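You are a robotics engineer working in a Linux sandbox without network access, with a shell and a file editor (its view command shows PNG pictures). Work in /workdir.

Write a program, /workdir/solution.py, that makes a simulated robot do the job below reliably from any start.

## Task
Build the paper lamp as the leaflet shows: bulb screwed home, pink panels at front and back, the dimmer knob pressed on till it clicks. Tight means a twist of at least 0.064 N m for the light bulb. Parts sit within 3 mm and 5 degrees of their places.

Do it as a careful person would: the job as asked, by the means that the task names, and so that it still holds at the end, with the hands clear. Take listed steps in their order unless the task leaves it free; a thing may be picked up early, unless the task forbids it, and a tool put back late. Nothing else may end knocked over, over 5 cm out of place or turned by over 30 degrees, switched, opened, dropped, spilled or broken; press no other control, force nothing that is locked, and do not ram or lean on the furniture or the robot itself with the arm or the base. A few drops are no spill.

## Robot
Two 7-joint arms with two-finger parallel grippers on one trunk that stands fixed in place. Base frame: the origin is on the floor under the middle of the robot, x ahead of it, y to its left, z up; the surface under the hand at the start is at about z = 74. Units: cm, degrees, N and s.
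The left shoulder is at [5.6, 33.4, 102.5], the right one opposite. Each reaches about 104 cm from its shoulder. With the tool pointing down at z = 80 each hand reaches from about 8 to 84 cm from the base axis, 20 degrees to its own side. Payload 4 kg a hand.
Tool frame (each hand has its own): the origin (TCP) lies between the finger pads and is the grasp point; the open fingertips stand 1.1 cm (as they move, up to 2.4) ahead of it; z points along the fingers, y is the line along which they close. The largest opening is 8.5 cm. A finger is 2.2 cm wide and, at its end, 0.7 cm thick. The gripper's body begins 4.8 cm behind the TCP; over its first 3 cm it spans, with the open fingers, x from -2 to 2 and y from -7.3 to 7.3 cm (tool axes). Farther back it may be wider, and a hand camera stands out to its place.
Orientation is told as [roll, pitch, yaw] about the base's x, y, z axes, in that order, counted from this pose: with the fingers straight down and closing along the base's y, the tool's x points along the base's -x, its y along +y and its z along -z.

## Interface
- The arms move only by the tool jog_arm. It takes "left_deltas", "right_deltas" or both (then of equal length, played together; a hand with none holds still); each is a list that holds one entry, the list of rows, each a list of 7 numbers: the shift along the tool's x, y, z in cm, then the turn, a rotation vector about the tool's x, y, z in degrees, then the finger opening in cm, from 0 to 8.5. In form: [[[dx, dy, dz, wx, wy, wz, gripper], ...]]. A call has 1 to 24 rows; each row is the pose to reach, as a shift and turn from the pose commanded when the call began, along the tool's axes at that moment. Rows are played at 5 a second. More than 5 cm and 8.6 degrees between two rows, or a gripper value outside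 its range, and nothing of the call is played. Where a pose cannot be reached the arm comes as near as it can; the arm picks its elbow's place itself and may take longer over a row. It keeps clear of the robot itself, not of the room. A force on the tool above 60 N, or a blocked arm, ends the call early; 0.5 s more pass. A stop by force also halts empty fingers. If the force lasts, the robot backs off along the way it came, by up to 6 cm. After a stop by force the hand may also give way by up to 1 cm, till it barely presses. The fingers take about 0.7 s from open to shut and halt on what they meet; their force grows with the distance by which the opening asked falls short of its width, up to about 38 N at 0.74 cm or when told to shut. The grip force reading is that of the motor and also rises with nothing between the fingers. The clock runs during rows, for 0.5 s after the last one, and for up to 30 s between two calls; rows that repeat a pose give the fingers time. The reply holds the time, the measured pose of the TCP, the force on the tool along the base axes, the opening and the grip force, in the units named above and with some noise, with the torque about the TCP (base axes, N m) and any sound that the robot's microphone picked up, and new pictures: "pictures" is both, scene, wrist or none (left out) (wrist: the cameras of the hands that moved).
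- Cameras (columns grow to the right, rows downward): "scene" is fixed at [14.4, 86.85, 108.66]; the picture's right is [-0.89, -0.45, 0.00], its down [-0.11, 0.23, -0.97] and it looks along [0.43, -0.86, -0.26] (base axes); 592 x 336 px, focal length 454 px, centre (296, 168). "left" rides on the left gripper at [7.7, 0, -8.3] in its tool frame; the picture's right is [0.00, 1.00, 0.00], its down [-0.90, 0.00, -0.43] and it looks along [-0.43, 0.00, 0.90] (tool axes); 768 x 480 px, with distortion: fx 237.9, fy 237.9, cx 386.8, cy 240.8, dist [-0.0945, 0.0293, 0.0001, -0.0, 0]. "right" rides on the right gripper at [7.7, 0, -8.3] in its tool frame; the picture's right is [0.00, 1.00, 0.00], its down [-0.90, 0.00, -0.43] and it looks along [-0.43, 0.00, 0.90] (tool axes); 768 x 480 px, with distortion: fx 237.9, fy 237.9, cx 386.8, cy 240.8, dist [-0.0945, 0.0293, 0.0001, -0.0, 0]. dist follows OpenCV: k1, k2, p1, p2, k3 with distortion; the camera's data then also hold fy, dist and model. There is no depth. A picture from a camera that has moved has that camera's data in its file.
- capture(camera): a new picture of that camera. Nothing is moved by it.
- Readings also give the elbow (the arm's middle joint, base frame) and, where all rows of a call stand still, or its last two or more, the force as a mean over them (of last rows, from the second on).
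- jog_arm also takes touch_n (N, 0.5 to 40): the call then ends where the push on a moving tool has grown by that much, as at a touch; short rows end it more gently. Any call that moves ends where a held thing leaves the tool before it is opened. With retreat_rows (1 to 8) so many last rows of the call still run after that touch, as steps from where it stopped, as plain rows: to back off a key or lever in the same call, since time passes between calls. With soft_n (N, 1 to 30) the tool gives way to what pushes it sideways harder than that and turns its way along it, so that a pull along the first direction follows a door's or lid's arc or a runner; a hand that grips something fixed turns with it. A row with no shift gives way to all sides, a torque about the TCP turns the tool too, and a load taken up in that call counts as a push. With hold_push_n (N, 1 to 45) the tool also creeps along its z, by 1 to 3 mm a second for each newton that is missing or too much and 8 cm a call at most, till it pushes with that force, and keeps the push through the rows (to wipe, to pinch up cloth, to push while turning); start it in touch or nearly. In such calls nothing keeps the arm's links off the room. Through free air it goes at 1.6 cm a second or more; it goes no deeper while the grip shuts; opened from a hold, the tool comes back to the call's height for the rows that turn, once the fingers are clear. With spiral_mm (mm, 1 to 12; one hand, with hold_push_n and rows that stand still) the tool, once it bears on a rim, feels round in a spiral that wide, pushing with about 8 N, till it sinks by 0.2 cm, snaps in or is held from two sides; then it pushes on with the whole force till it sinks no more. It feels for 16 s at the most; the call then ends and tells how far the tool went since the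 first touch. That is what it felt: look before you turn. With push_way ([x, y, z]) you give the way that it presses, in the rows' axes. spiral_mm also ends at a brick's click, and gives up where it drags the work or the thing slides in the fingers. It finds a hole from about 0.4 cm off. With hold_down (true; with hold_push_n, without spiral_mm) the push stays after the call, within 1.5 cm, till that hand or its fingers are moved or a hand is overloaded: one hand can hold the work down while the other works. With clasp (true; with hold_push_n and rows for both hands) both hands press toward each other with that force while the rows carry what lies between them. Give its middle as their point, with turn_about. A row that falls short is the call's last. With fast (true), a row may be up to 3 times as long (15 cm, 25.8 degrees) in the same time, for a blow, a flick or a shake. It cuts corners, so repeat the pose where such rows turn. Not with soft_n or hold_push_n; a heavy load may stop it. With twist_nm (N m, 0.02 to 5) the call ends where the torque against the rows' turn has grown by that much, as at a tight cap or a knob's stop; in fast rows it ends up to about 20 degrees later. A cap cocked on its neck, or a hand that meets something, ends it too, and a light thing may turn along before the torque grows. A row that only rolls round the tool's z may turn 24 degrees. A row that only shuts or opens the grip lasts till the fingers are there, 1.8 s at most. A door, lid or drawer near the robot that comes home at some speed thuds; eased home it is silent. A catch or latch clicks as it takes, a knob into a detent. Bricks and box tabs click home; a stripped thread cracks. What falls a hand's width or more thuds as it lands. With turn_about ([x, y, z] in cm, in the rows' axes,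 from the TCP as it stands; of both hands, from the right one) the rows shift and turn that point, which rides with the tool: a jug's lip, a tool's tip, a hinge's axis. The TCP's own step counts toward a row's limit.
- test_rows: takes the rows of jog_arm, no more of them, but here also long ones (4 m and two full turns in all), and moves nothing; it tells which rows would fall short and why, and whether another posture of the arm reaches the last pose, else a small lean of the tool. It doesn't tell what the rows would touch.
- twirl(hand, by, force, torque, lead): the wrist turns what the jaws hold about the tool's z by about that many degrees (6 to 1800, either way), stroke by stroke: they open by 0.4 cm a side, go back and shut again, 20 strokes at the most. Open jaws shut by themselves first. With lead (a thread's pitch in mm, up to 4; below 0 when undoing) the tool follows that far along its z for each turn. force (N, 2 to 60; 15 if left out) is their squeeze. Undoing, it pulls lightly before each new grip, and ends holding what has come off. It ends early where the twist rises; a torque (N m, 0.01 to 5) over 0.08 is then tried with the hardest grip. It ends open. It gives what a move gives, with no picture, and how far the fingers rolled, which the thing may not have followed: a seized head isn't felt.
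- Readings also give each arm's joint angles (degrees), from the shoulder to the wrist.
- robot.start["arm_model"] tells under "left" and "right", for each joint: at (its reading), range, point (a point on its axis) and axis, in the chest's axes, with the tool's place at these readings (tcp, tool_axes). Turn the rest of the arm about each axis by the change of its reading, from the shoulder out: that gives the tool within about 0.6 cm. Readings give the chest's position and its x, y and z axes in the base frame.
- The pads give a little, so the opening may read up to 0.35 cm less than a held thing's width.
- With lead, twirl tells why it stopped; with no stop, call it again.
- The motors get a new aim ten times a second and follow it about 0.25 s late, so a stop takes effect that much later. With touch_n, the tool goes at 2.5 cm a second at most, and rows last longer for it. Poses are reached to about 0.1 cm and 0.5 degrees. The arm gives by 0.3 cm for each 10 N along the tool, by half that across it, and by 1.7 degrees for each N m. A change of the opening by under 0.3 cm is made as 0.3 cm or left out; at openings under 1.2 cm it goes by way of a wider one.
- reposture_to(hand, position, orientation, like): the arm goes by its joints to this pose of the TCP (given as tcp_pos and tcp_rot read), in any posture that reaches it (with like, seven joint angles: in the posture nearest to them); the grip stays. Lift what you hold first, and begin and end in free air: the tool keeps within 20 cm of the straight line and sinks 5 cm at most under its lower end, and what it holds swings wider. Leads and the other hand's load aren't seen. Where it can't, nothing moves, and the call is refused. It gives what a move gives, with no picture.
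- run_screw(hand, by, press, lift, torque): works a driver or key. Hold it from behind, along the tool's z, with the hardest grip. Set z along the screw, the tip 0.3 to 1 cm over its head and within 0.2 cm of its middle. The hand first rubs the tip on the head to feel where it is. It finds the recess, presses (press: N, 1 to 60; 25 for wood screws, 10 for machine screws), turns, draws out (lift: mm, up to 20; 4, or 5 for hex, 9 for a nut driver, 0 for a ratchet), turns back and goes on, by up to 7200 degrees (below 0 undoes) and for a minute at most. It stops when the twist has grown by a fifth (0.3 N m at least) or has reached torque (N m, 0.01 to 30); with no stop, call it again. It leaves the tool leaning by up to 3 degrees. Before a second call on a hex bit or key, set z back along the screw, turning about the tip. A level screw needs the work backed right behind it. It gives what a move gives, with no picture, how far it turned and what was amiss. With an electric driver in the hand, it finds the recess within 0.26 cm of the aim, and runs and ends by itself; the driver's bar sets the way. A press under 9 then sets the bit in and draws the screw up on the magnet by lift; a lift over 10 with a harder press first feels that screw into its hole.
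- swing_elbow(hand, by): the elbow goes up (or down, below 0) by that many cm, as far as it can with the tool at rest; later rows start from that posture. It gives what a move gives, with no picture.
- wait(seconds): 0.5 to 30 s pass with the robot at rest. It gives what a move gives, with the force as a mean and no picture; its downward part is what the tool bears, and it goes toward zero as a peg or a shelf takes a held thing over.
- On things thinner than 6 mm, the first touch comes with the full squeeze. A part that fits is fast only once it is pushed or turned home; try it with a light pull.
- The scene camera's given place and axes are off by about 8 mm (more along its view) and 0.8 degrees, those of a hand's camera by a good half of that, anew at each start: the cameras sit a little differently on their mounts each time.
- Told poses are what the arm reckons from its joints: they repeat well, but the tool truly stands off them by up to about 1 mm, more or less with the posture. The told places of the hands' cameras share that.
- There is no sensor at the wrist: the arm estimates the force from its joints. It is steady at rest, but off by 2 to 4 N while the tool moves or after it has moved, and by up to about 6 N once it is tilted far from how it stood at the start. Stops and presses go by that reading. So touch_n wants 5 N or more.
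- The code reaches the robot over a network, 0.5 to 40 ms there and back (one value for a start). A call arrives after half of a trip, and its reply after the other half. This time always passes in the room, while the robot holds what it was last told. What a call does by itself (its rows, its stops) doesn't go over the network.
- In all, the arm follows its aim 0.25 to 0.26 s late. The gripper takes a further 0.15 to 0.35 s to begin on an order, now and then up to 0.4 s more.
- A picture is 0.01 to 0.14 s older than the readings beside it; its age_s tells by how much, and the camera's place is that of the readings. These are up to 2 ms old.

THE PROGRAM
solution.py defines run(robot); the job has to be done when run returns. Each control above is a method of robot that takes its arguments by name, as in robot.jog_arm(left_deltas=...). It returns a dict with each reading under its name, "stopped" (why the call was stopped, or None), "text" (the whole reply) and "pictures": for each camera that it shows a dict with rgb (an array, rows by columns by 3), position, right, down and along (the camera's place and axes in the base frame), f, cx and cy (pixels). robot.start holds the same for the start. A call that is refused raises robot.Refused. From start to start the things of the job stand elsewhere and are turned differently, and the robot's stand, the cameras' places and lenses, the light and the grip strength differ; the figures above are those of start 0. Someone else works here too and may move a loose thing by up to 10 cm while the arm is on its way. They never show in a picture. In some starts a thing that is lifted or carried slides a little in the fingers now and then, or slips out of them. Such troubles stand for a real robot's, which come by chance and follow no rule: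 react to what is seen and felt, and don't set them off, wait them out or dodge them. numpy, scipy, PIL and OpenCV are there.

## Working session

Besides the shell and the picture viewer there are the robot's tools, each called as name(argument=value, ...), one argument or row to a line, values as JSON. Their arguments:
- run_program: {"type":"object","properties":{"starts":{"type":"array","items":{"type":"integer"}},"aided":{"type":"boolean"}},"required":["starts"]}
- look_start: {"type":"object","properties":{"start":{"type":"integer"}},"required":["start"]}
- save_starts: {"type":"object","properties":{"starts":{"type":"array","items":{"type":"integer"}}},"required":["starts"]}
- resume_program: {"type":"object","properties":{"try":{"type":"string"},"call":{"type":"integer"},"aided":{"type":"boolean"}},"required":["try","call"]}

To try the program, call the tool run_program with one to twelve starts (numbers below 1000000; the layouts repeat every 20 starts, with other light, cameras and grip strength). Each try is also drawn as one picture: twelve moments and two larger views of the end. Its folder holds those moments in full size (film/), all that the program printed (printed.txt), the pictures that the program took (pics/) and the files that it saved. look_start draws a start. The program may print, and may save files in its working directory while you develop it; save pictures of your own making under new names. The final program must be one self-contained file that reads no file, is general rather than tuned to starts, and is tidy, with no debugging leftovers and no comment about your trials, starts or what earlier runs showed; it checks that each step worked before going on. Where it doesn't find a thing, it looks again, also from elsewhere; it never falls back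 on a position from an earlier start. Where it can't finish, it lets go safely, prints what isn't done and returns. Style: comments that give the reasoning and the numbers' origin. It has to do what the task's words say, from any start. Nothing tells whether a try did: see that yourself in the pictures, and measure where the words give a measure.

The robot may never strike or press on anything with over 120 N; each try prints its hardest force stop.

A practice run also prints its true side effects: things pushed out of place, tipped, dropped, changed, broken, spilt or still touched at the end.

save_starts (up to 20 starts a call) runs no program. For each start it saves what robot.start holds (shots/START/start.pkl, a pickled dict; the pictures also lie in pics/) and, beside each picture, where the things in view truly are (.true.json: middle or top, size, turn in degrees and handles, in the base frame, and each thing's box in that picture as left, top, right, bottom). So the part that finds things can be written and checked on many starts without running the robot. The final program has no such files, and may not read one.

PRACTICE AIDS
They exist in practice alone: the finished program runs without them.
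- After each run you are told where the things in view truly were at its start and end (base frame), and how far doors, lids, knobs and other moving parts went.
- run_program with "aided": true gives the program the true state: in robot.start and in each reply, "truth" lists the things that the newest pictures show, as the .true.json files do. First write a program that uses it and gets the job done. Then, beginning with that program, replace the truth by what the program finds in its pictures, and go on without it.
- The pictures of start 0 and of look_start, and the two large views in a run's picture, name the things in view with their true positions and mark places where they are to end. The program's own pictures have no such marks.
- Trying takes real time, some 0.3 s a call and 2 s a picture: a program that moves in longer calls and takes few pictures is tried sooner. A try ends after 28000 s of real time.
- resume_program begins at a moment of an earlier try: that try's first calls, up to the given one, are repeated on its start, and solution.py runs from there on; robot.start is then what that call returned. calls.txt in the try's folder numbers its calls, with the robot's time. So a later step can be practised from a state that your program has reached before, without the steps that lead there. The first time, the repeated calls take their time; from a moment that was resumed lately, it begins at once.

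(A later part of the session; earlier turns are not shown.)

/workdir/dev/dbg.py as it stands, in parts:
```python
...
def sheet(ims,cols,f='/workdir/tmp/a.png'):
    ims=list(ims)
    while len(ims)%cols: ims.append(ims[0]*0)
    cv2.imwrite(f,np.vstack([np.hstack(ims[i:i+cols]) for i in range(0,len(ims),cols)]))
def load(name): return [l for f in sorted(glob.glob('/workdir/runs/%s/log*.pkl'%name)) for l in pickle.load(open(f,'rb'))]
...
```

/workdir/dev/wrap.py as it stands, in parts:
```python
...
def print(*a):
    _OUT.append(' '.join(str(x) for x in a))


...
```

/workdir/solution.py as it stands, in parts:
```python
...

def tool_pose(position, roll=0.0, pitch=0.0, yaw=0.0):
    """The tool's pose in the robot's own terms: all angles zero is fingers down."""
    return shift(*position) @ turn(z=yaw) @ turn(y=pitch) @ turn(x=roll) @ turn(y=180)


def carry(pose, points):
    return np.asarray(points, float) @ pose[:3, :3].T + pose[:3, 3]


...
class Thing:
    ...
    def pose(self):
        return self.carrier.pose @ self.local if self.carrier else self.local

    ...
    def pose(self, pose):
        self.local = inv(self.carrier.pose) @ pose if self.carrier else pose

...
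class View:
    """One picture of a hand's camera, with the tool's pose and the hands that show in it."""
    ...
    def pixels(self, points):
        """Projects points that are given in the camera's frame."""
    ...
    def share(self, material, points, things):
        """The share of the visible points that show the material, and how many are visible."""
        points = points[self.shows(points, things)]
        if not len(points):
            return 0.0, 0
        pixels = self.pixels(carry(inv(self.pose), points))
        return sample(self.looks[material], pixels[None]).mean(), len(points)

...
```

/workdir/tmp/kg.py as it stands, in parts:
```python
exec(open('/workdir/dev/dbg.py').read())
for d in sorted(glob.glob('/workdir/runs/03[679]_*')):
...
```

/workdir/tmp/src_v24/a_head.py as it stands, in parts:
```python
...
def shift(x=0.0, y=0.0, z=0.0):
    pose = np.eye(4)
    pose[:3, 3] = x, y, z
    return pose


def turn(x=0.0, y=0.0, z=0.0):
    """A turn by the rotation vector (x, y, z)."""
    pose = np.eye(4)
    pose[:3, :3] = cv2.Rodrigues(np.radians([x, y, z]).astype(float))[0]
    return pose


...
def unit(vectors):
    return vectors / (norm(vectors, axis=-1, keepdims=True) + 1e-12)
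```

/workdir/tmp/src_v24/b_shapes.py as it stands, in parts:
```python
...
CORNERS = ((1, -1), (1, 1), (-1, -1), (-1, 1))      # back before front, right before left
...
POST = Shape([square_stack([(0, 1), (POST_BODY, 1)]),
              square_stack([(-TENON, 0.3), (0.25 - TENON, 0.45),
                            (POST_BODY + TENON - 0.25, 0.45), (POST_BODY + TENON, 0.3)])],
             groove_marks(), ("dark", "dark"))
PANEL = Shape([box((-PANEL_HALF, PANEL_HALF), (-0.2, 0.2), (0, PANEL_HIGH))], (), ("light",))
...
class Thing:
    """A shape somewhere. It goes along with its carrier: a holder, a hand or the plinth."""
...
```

```bash
cd /workdir && ls runs/040_start301 runs/040_start301/film; ls runs/040_start301/pics | tail -8; grep -n twirl runs/040_start301/calls.txt | cut -c1-300; tail -3 runs/040_start301/calls.txt | cut -c1-300
```

```text
runs/040_start301:
calls.txt
film
film.png
pics
printed.txt
solution.py

runs/040_start301/film:
00_0s.png
01_37s.png
02_63s.png
03_109s.png
04_153s.png
05_198s.png
06_346s.png
07_428s.png
08_585s.png
09_806s.png
10_895s.png
11_998s.png
811_left.json
811_left.png
813_right.json
813_right.png
820_left.json
820_left.png
822_right.json
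822_right.png
179:179 286.6 s twirl
180:180 327.1 s twirl
773 994.7 s jog_arm
774 994.7 s test_rows
775 997.6 s jog_arm
```

```bash
cd /workdir && cat > tmp/fin.py <<'E'
exec(open('/workdir/dev/dbg.py').read())
import json
SOCK={0:(57.9,-5),1:(47.9,-5),2:(48,-5.1),3:(52.9,-10),4:(52.9,-5),5:(52.9,-10),6:(47.9,-15),7:(52.9,0),8:(47.9,0),9:(48,-.1),10:(52.9,0),11:(57.9,-10),12:(52.9,-5),13:(52.9,-5.1),14:(57.9,0),15:(47.9,0),16:(52.8,0),17:(52.9,-10),18:(57.9,0),19:(48,-5.1)}
ims=[]
for d in sorted(glob.glob('/workdir/runs/04[01]_*')):
    n=int(d.split('start')[1]);s=np.r_[SOCK[n%20],76.6]
    fs=sorted(glob.glob(d+'/pics/*_[lr]*.json'),key=lambda f:int(os.path.basename(f).split('_')[0]))
    best=None
    for f in fs[-60:]:
        j=json.load(open(f));cam=np.eye(4);cam[:3]=np.transpose([j[k] for k in('right','down','along','position')])
        if norm(cam[:3,3]-s)>48 or cam[0,3]>s[0]-8: continue
        rgb=cv2.imread(f[:-4]+'png')[...,::-1]
        v=View(dict(j,rgb=rgb),cam,np.eye(4),[])
        back=s+np.array(list(itertools.product([5.0],(-3,-1,1,3),np.arange(3,12.6))))
        pink,_=v.share('pink',back,[]);white,_=v.share('white',s+np.array([[0,0,4.75],[0,.5,5.2],[0,-.5,5.2]]),[])
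        sc=min(pink,.6)+.3*white
        if white>.3 and (best is None or sc>best[0]): best=(sc,pink,v,f)
    sc,pink,v,f=best
    c=v.pixels(carry(inv(v.pose),s+[-1,0,6.5])[None])[0];r=int(238*13/norm(v.pose[:3,3]-s-[0,0,7]))
    im=cv2.getRectSubPix(v.rgb.astype(np.uint8),(2*r,2*r),tuple(map(float,c)))
    up=v.pixels(carry(inv(v.pose),s+[-1,0,9])[None])[0]-c
    im=cv2.warpAffine(im,cv2.getRotationMatrix2D((r,r),np.degrees(np.arctan2(up[0],-up[1])),1),(2*r,2*r))
    im=cv2.resize(im[...,::-1],(230,230),interpolation=cv2.INTER_CUBIC)
    cv2.putText(im,str(n),(4,16),0,.55,(255,255,255),2)
    ims.append(im);print(n,os.path.basename(f),'back pink %.2f'%pink)
sheet(ims,6)
E
python3 tmp/fin.py; cmp solution.py runs/041_start312/solution.py && echo same
```

```text
300 653_left.json back pink 0.35
sameTraceback (most recent call last):
  File "/workdir/tmp/fin.py", line 18, in <module>
    sc,pink,v,f=best
    ^^^^^^^^^^^
TypeError: cannot unpack non-iterable NoneType object
```

View /workdir/tmp/a.png

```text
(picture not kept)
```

View /workdir/runs/041_start316/film.png

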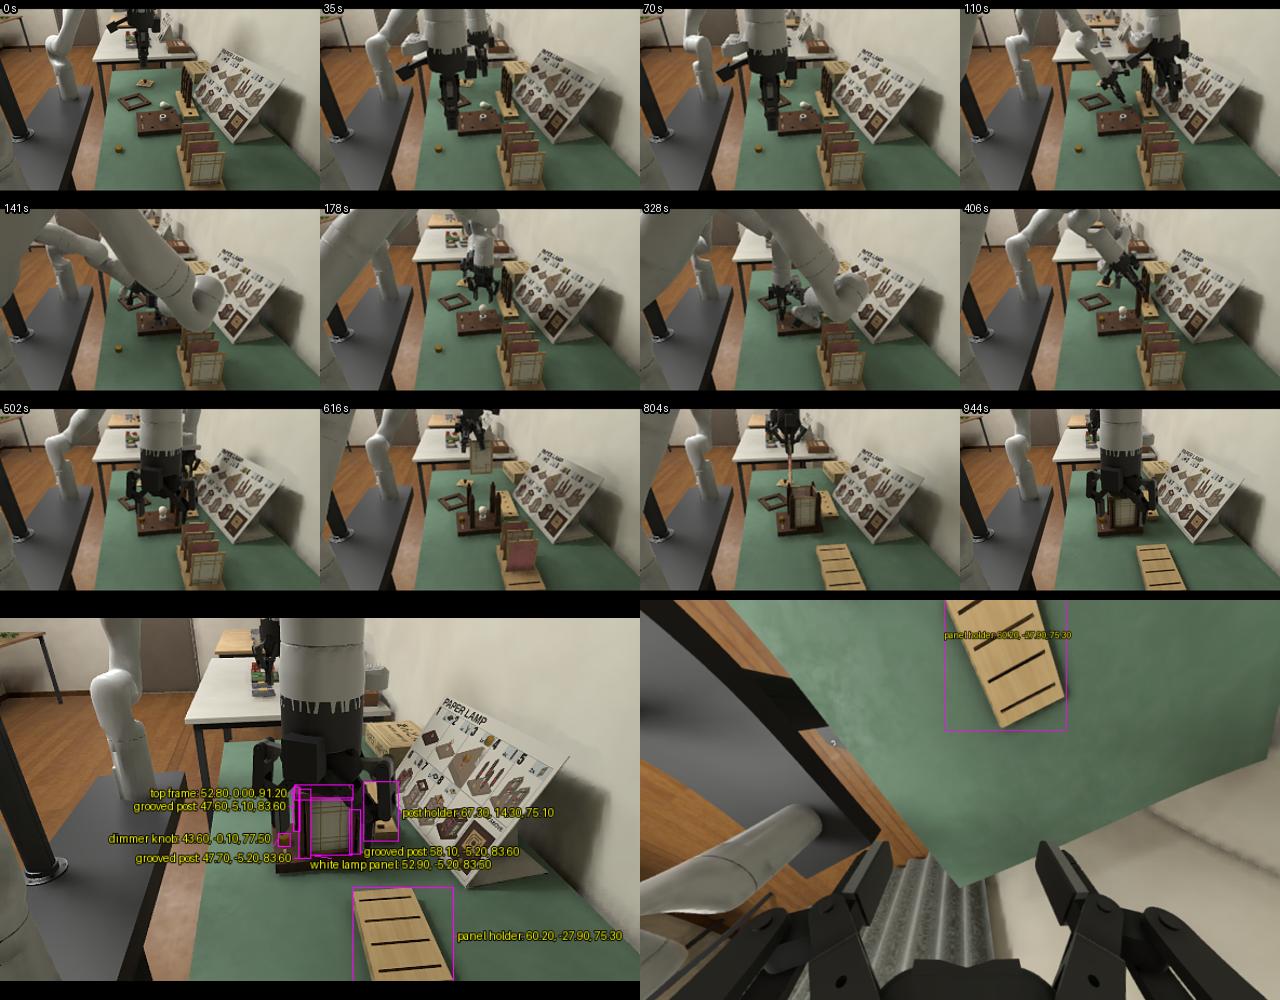

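```bash
cd /workdir && ls runs/040_start301/pics | wc -l; ls runs/040_start301/pics | grep png | tr '\n' ' '; python3 - <<'E'
s=open('/workdir/tmp/fin.py').read()
s=s.replace("if norm(cam[:3,3]-s)>48 or cam[0,3]>s[0]-8: continue","if norm(cam[:3,3]-s)>50: continue")
old=s[s.index("        back=s+"):s.index("    sc,pink,v,f=best")]
new='''        P={k:Thing('p',PANEL,shift(*s)@q) for k,q in dict(back=shift(5.2)@turn(z=90),front=shift(-5.2)@turn(z=90),left=shift(0,5.2),right=shift(0,-5.2)).items()}
        th=list(P.values())+[Thing('post',POST,shift(*s)@shift(a*5.2,b*5.2)) for a,b in CORNERS]
        for k,p in P.items():
            paper=carry(p.pose,list(itertools.product((-3,-1,1,3),(0,),np.arange(3,12.6))))
            if abs(unit(cam[:3,3]-paper[0])@p.pose[:3,1])>.25:
                sh,cnt=v.share('pink',paper,[t for t in th if t is not p])
                if cnt>=12: R[k].append(sh)
                if k=='back' and (best is None or sh*cnt>best[0]): best=(sh*cnt,sh,v,f)
'''
s=s.replace(old,new).replace("    best=None\n","    best=None;R=dict(back=[],front=[],left=[],right=[])\n").replace("fs[-60:]","fs[-36:]")
s=s.replace("'back pink %.2f'%pink","' '.join('%s %.2f(%d)'%(k,(max(x) if k in('back','front') else np.median(x)) if x else -1,len(x)) for k,x in R.items())")
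open('/workdir/tmp/fin.py','w').write(s)
E
rm tmp/a.png; python3 tmp/fin.py
```

```text
286
000_left.png 000_right.png 000_scene.png 009_left.png 014_right.png 018_left.png 021_left.png 025_left.png 028_left.png 036_right.png 039_right.png 043_right.png 046_right.png 055_left.png 060_right.png 064_left.png 069_right.png 077_right.png 083_left.png 093_right.png 099_right.png 106_right.png 112_right.png 119_left.png 124_left.png 139_left.png 141_right.png 148_left.png 150_right.png 160_left.png 162_right.png 169_left.png 171_right.png 183_left.png 185_right.png 197_right.png 199_left.png 215_right.png 217_left.png 223_right.png 227_right.png 240_right.png 242_left.png 246_right.png 249_left.png 255_right.png 257_left.png 267_right.png 269_left.png 297_left.png 301_left.png 314_left.png 316_right.png 320_left.png 322_right.png 333_left.png 335_right.png 341_left.png 345_left.png 358_left.png 360_right.png 369_left.png 371_right.png 378_left.png 380_right.png 386_left.png 390_left.png 403_left.png 405_right.png 411_left.png 413_right.png 419_left.png 421_right.png 427_left.png 432_left.png 444_left.png 446_right.png 451_left.png 453_right.png 465_left.png 467_right.png 476_right.png 480_right.png 493_right.png 495_left.png 504_right.png 506_left.png 512_right.png 514_left.png 522_right.png 524_left.png 530_right.png 534_right.png 546_right.png 548_left.png 554_right.png 556_left.png 560_right.png 562_left.png 569_right.png 571_left.png 577_right.png 581_right.png 595_right.png 600_left.png 607_right.png 612_right.png 618_right.png 624_right.png 644_right.png 646_left.png 656_right.png 658_left.png 667_right.png 669_left.png 676_right.png 678_left.png 684_right.png 688_right.png 702_right.png 704_left.png 713_right.png 715_left.png 724_right.png 726_left.png 733_right.png 735_left.png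 744_left.png 748_left.png 760_left.png 762_right.png 771_left.png 773_right.png 780_left.png 782_right.png 788_left.png 792_left.png 805_left.png 807_right.png 811_left.png 813_right.png 820_left.png 822_right.png 300 710_right.json back 0.79(17) front 0.21(19) left 0.00(11) right 0.00(24)
301 678_left.json back 0.85(13) front 0.26(21) left 0.00(14) right 0.00(27)
302 597_right.json back 0.85(15) front 0.30(22) left 0.00(14) right 0.00(29)
303 597_left.json back 0.96(16) front 0.16(10) left 0.00(13) right 0.00(26)
304 664_left.json back 0.91(8) front 0.23(22) left 0.00(14) right 0.00(21)
305 598_left.json back 0.94(14) front 0.30(15) left 0.00(12) right 0.00(29)
306 592_right.json back 0.83(17) front 0.33(19) left 0.00(17) right 0.00(29)
307 694_left.json back 0.91(12) front 0.30(17) left 0.00(12) right 0.00(24)
308 614_right.json back 0.99(13) front 0.87(23) left 0.00(13) right 0.00(26)
309 635_left.json back 0.91(14) front 0.78(20) left 0.00(15) right 0.00(25)
310 666_left.json back 0.96(16) front 0.18(13) left 0.00(15) right 0.00(25)
311 672_right.json back 0.89(18) front 0.70(16) left 0.00(16) right 0.00(24)
312 689_left.json back 1.00(14) front 0.78(15) left 0.00(13) right 0.00(20)
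313 587_left.json back 0.90(10) front 0.24(21) left 0.00(10) right 0.00(25)
314 602_left.json back 0.89(8) front 0.08(18) left 0.00(15) right 0.00(19)
315 654_left.json back 0.93(13) front 0.82(21) left 0.00(15) right 0.00(25)
316 615_left.json back 0.99(12) front 0.23(20) left 0.00(15) right 0.00(25)
317 596_left.json back 0.85(17) front 0.50(15) left 0.00(15) right 0.00(25)
318 655_right.json back 0.85(14) front 0.41(14) left 0.00(18) right 0.00(21)
319 622_right.json back 0.99(18) front 0.14(19) left 0.00(15) right 0.00(32)
412346 620_left.json back 0.90(17) front 0.26(19) left 0.00(20) right 0.00(26)
655537 588_left.json back 0.96(18) front 0.21(13) left 0.00(14) right 0.00(26)
777021 631_right.json back 0.84(13) front 0.40(21) left 0.00(14) right 0.00(29)
90013 620_left.json back 0.86(10) front 0.25(20) left 0.00(14) right 0.00(25)
```

View /workdir/tmp/a.png

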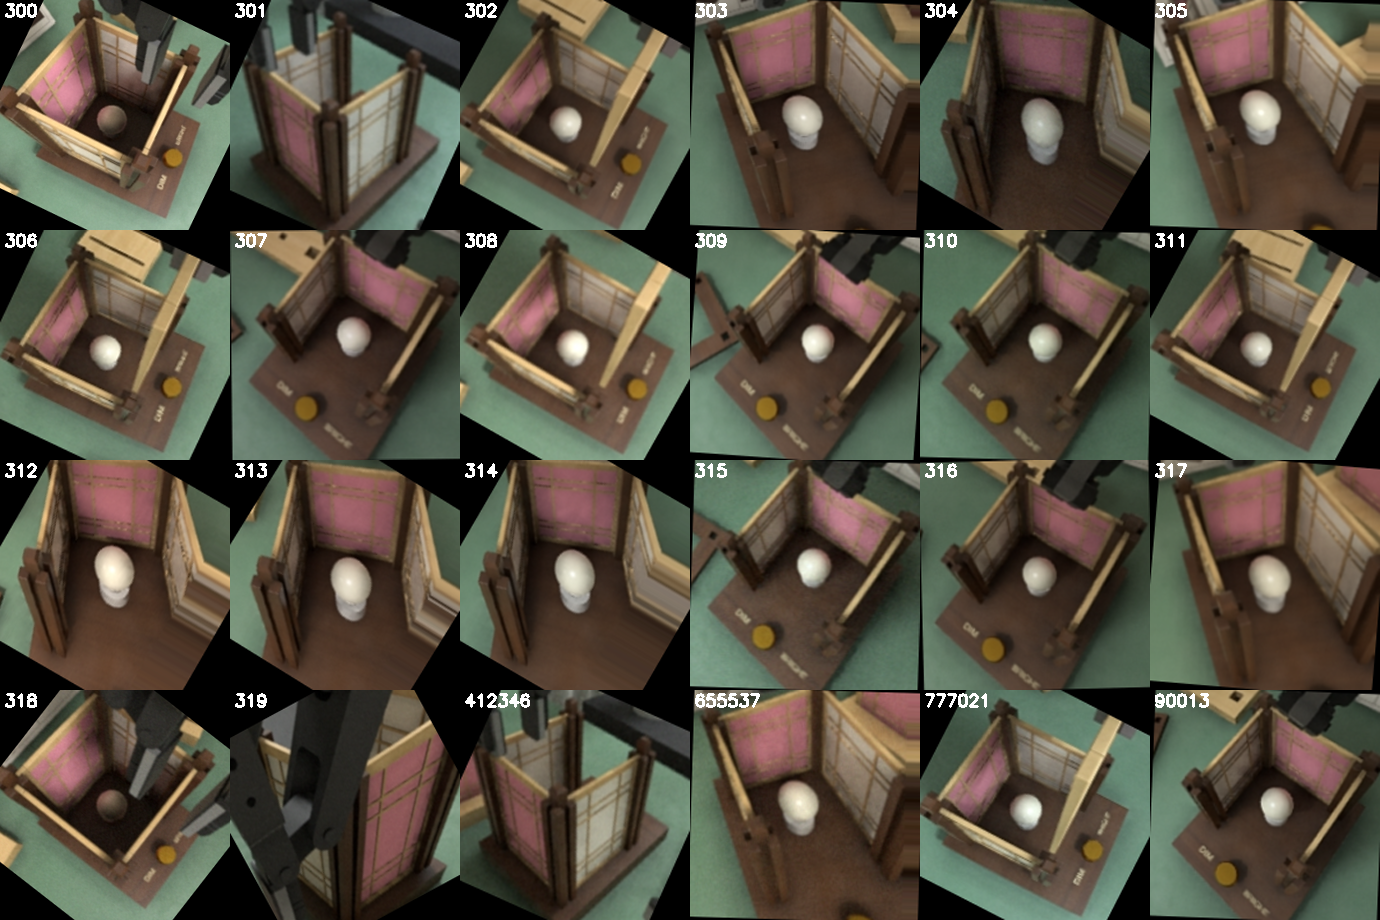

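```bash
cd /workdir && grep -H Setback runs/04[01]_*/printed.txt | sed 's/runs\///;s/\/printed.txt//'; grep -l "The lamp is built" runs/04[01]_*/printed.txt | wc -l; grep -h "bulb home" runs/039_*/debug.txt | awk '{print $3,$6}' | tr '\n' ';'; grep -c "twist at the wrist rose" runs/039_*/debug.txt | cut -d: -f2 | tr '\n' ' '; md5sum solution.py; grep -n -i -w -e trial -e trials -e debug -e "start [0-9]" -e earlier solution.py
```

```text
040_start301:Setback: the pink panel slipped out of the fingers.
040_start304:Setback: the lid is not where it was.
040_start308:Setback: the top frame is not where it was.
040_start310:Setback: the white panel slipped out of the fingers.
041_start312:Setback: the lid is not where it was.
041_start315:Setback: the bulb slipped out of the fingers.
041_start90013:Setback: the knob is not where it was.
24
0.90 4.85;0.96 4.81;0.95 4.83;0.98 4.84;0.97 4.81;0.95 4.8;0.90 4.84;0.96 4.83;0.91 4.83;0.87 4.84;0.94 4.84;0.98 4.88;1 1 1 1 1 1 1 1 1 1 1 1 80ff46d70a9b31944562ebfb64f2a3bb  solution.py
```

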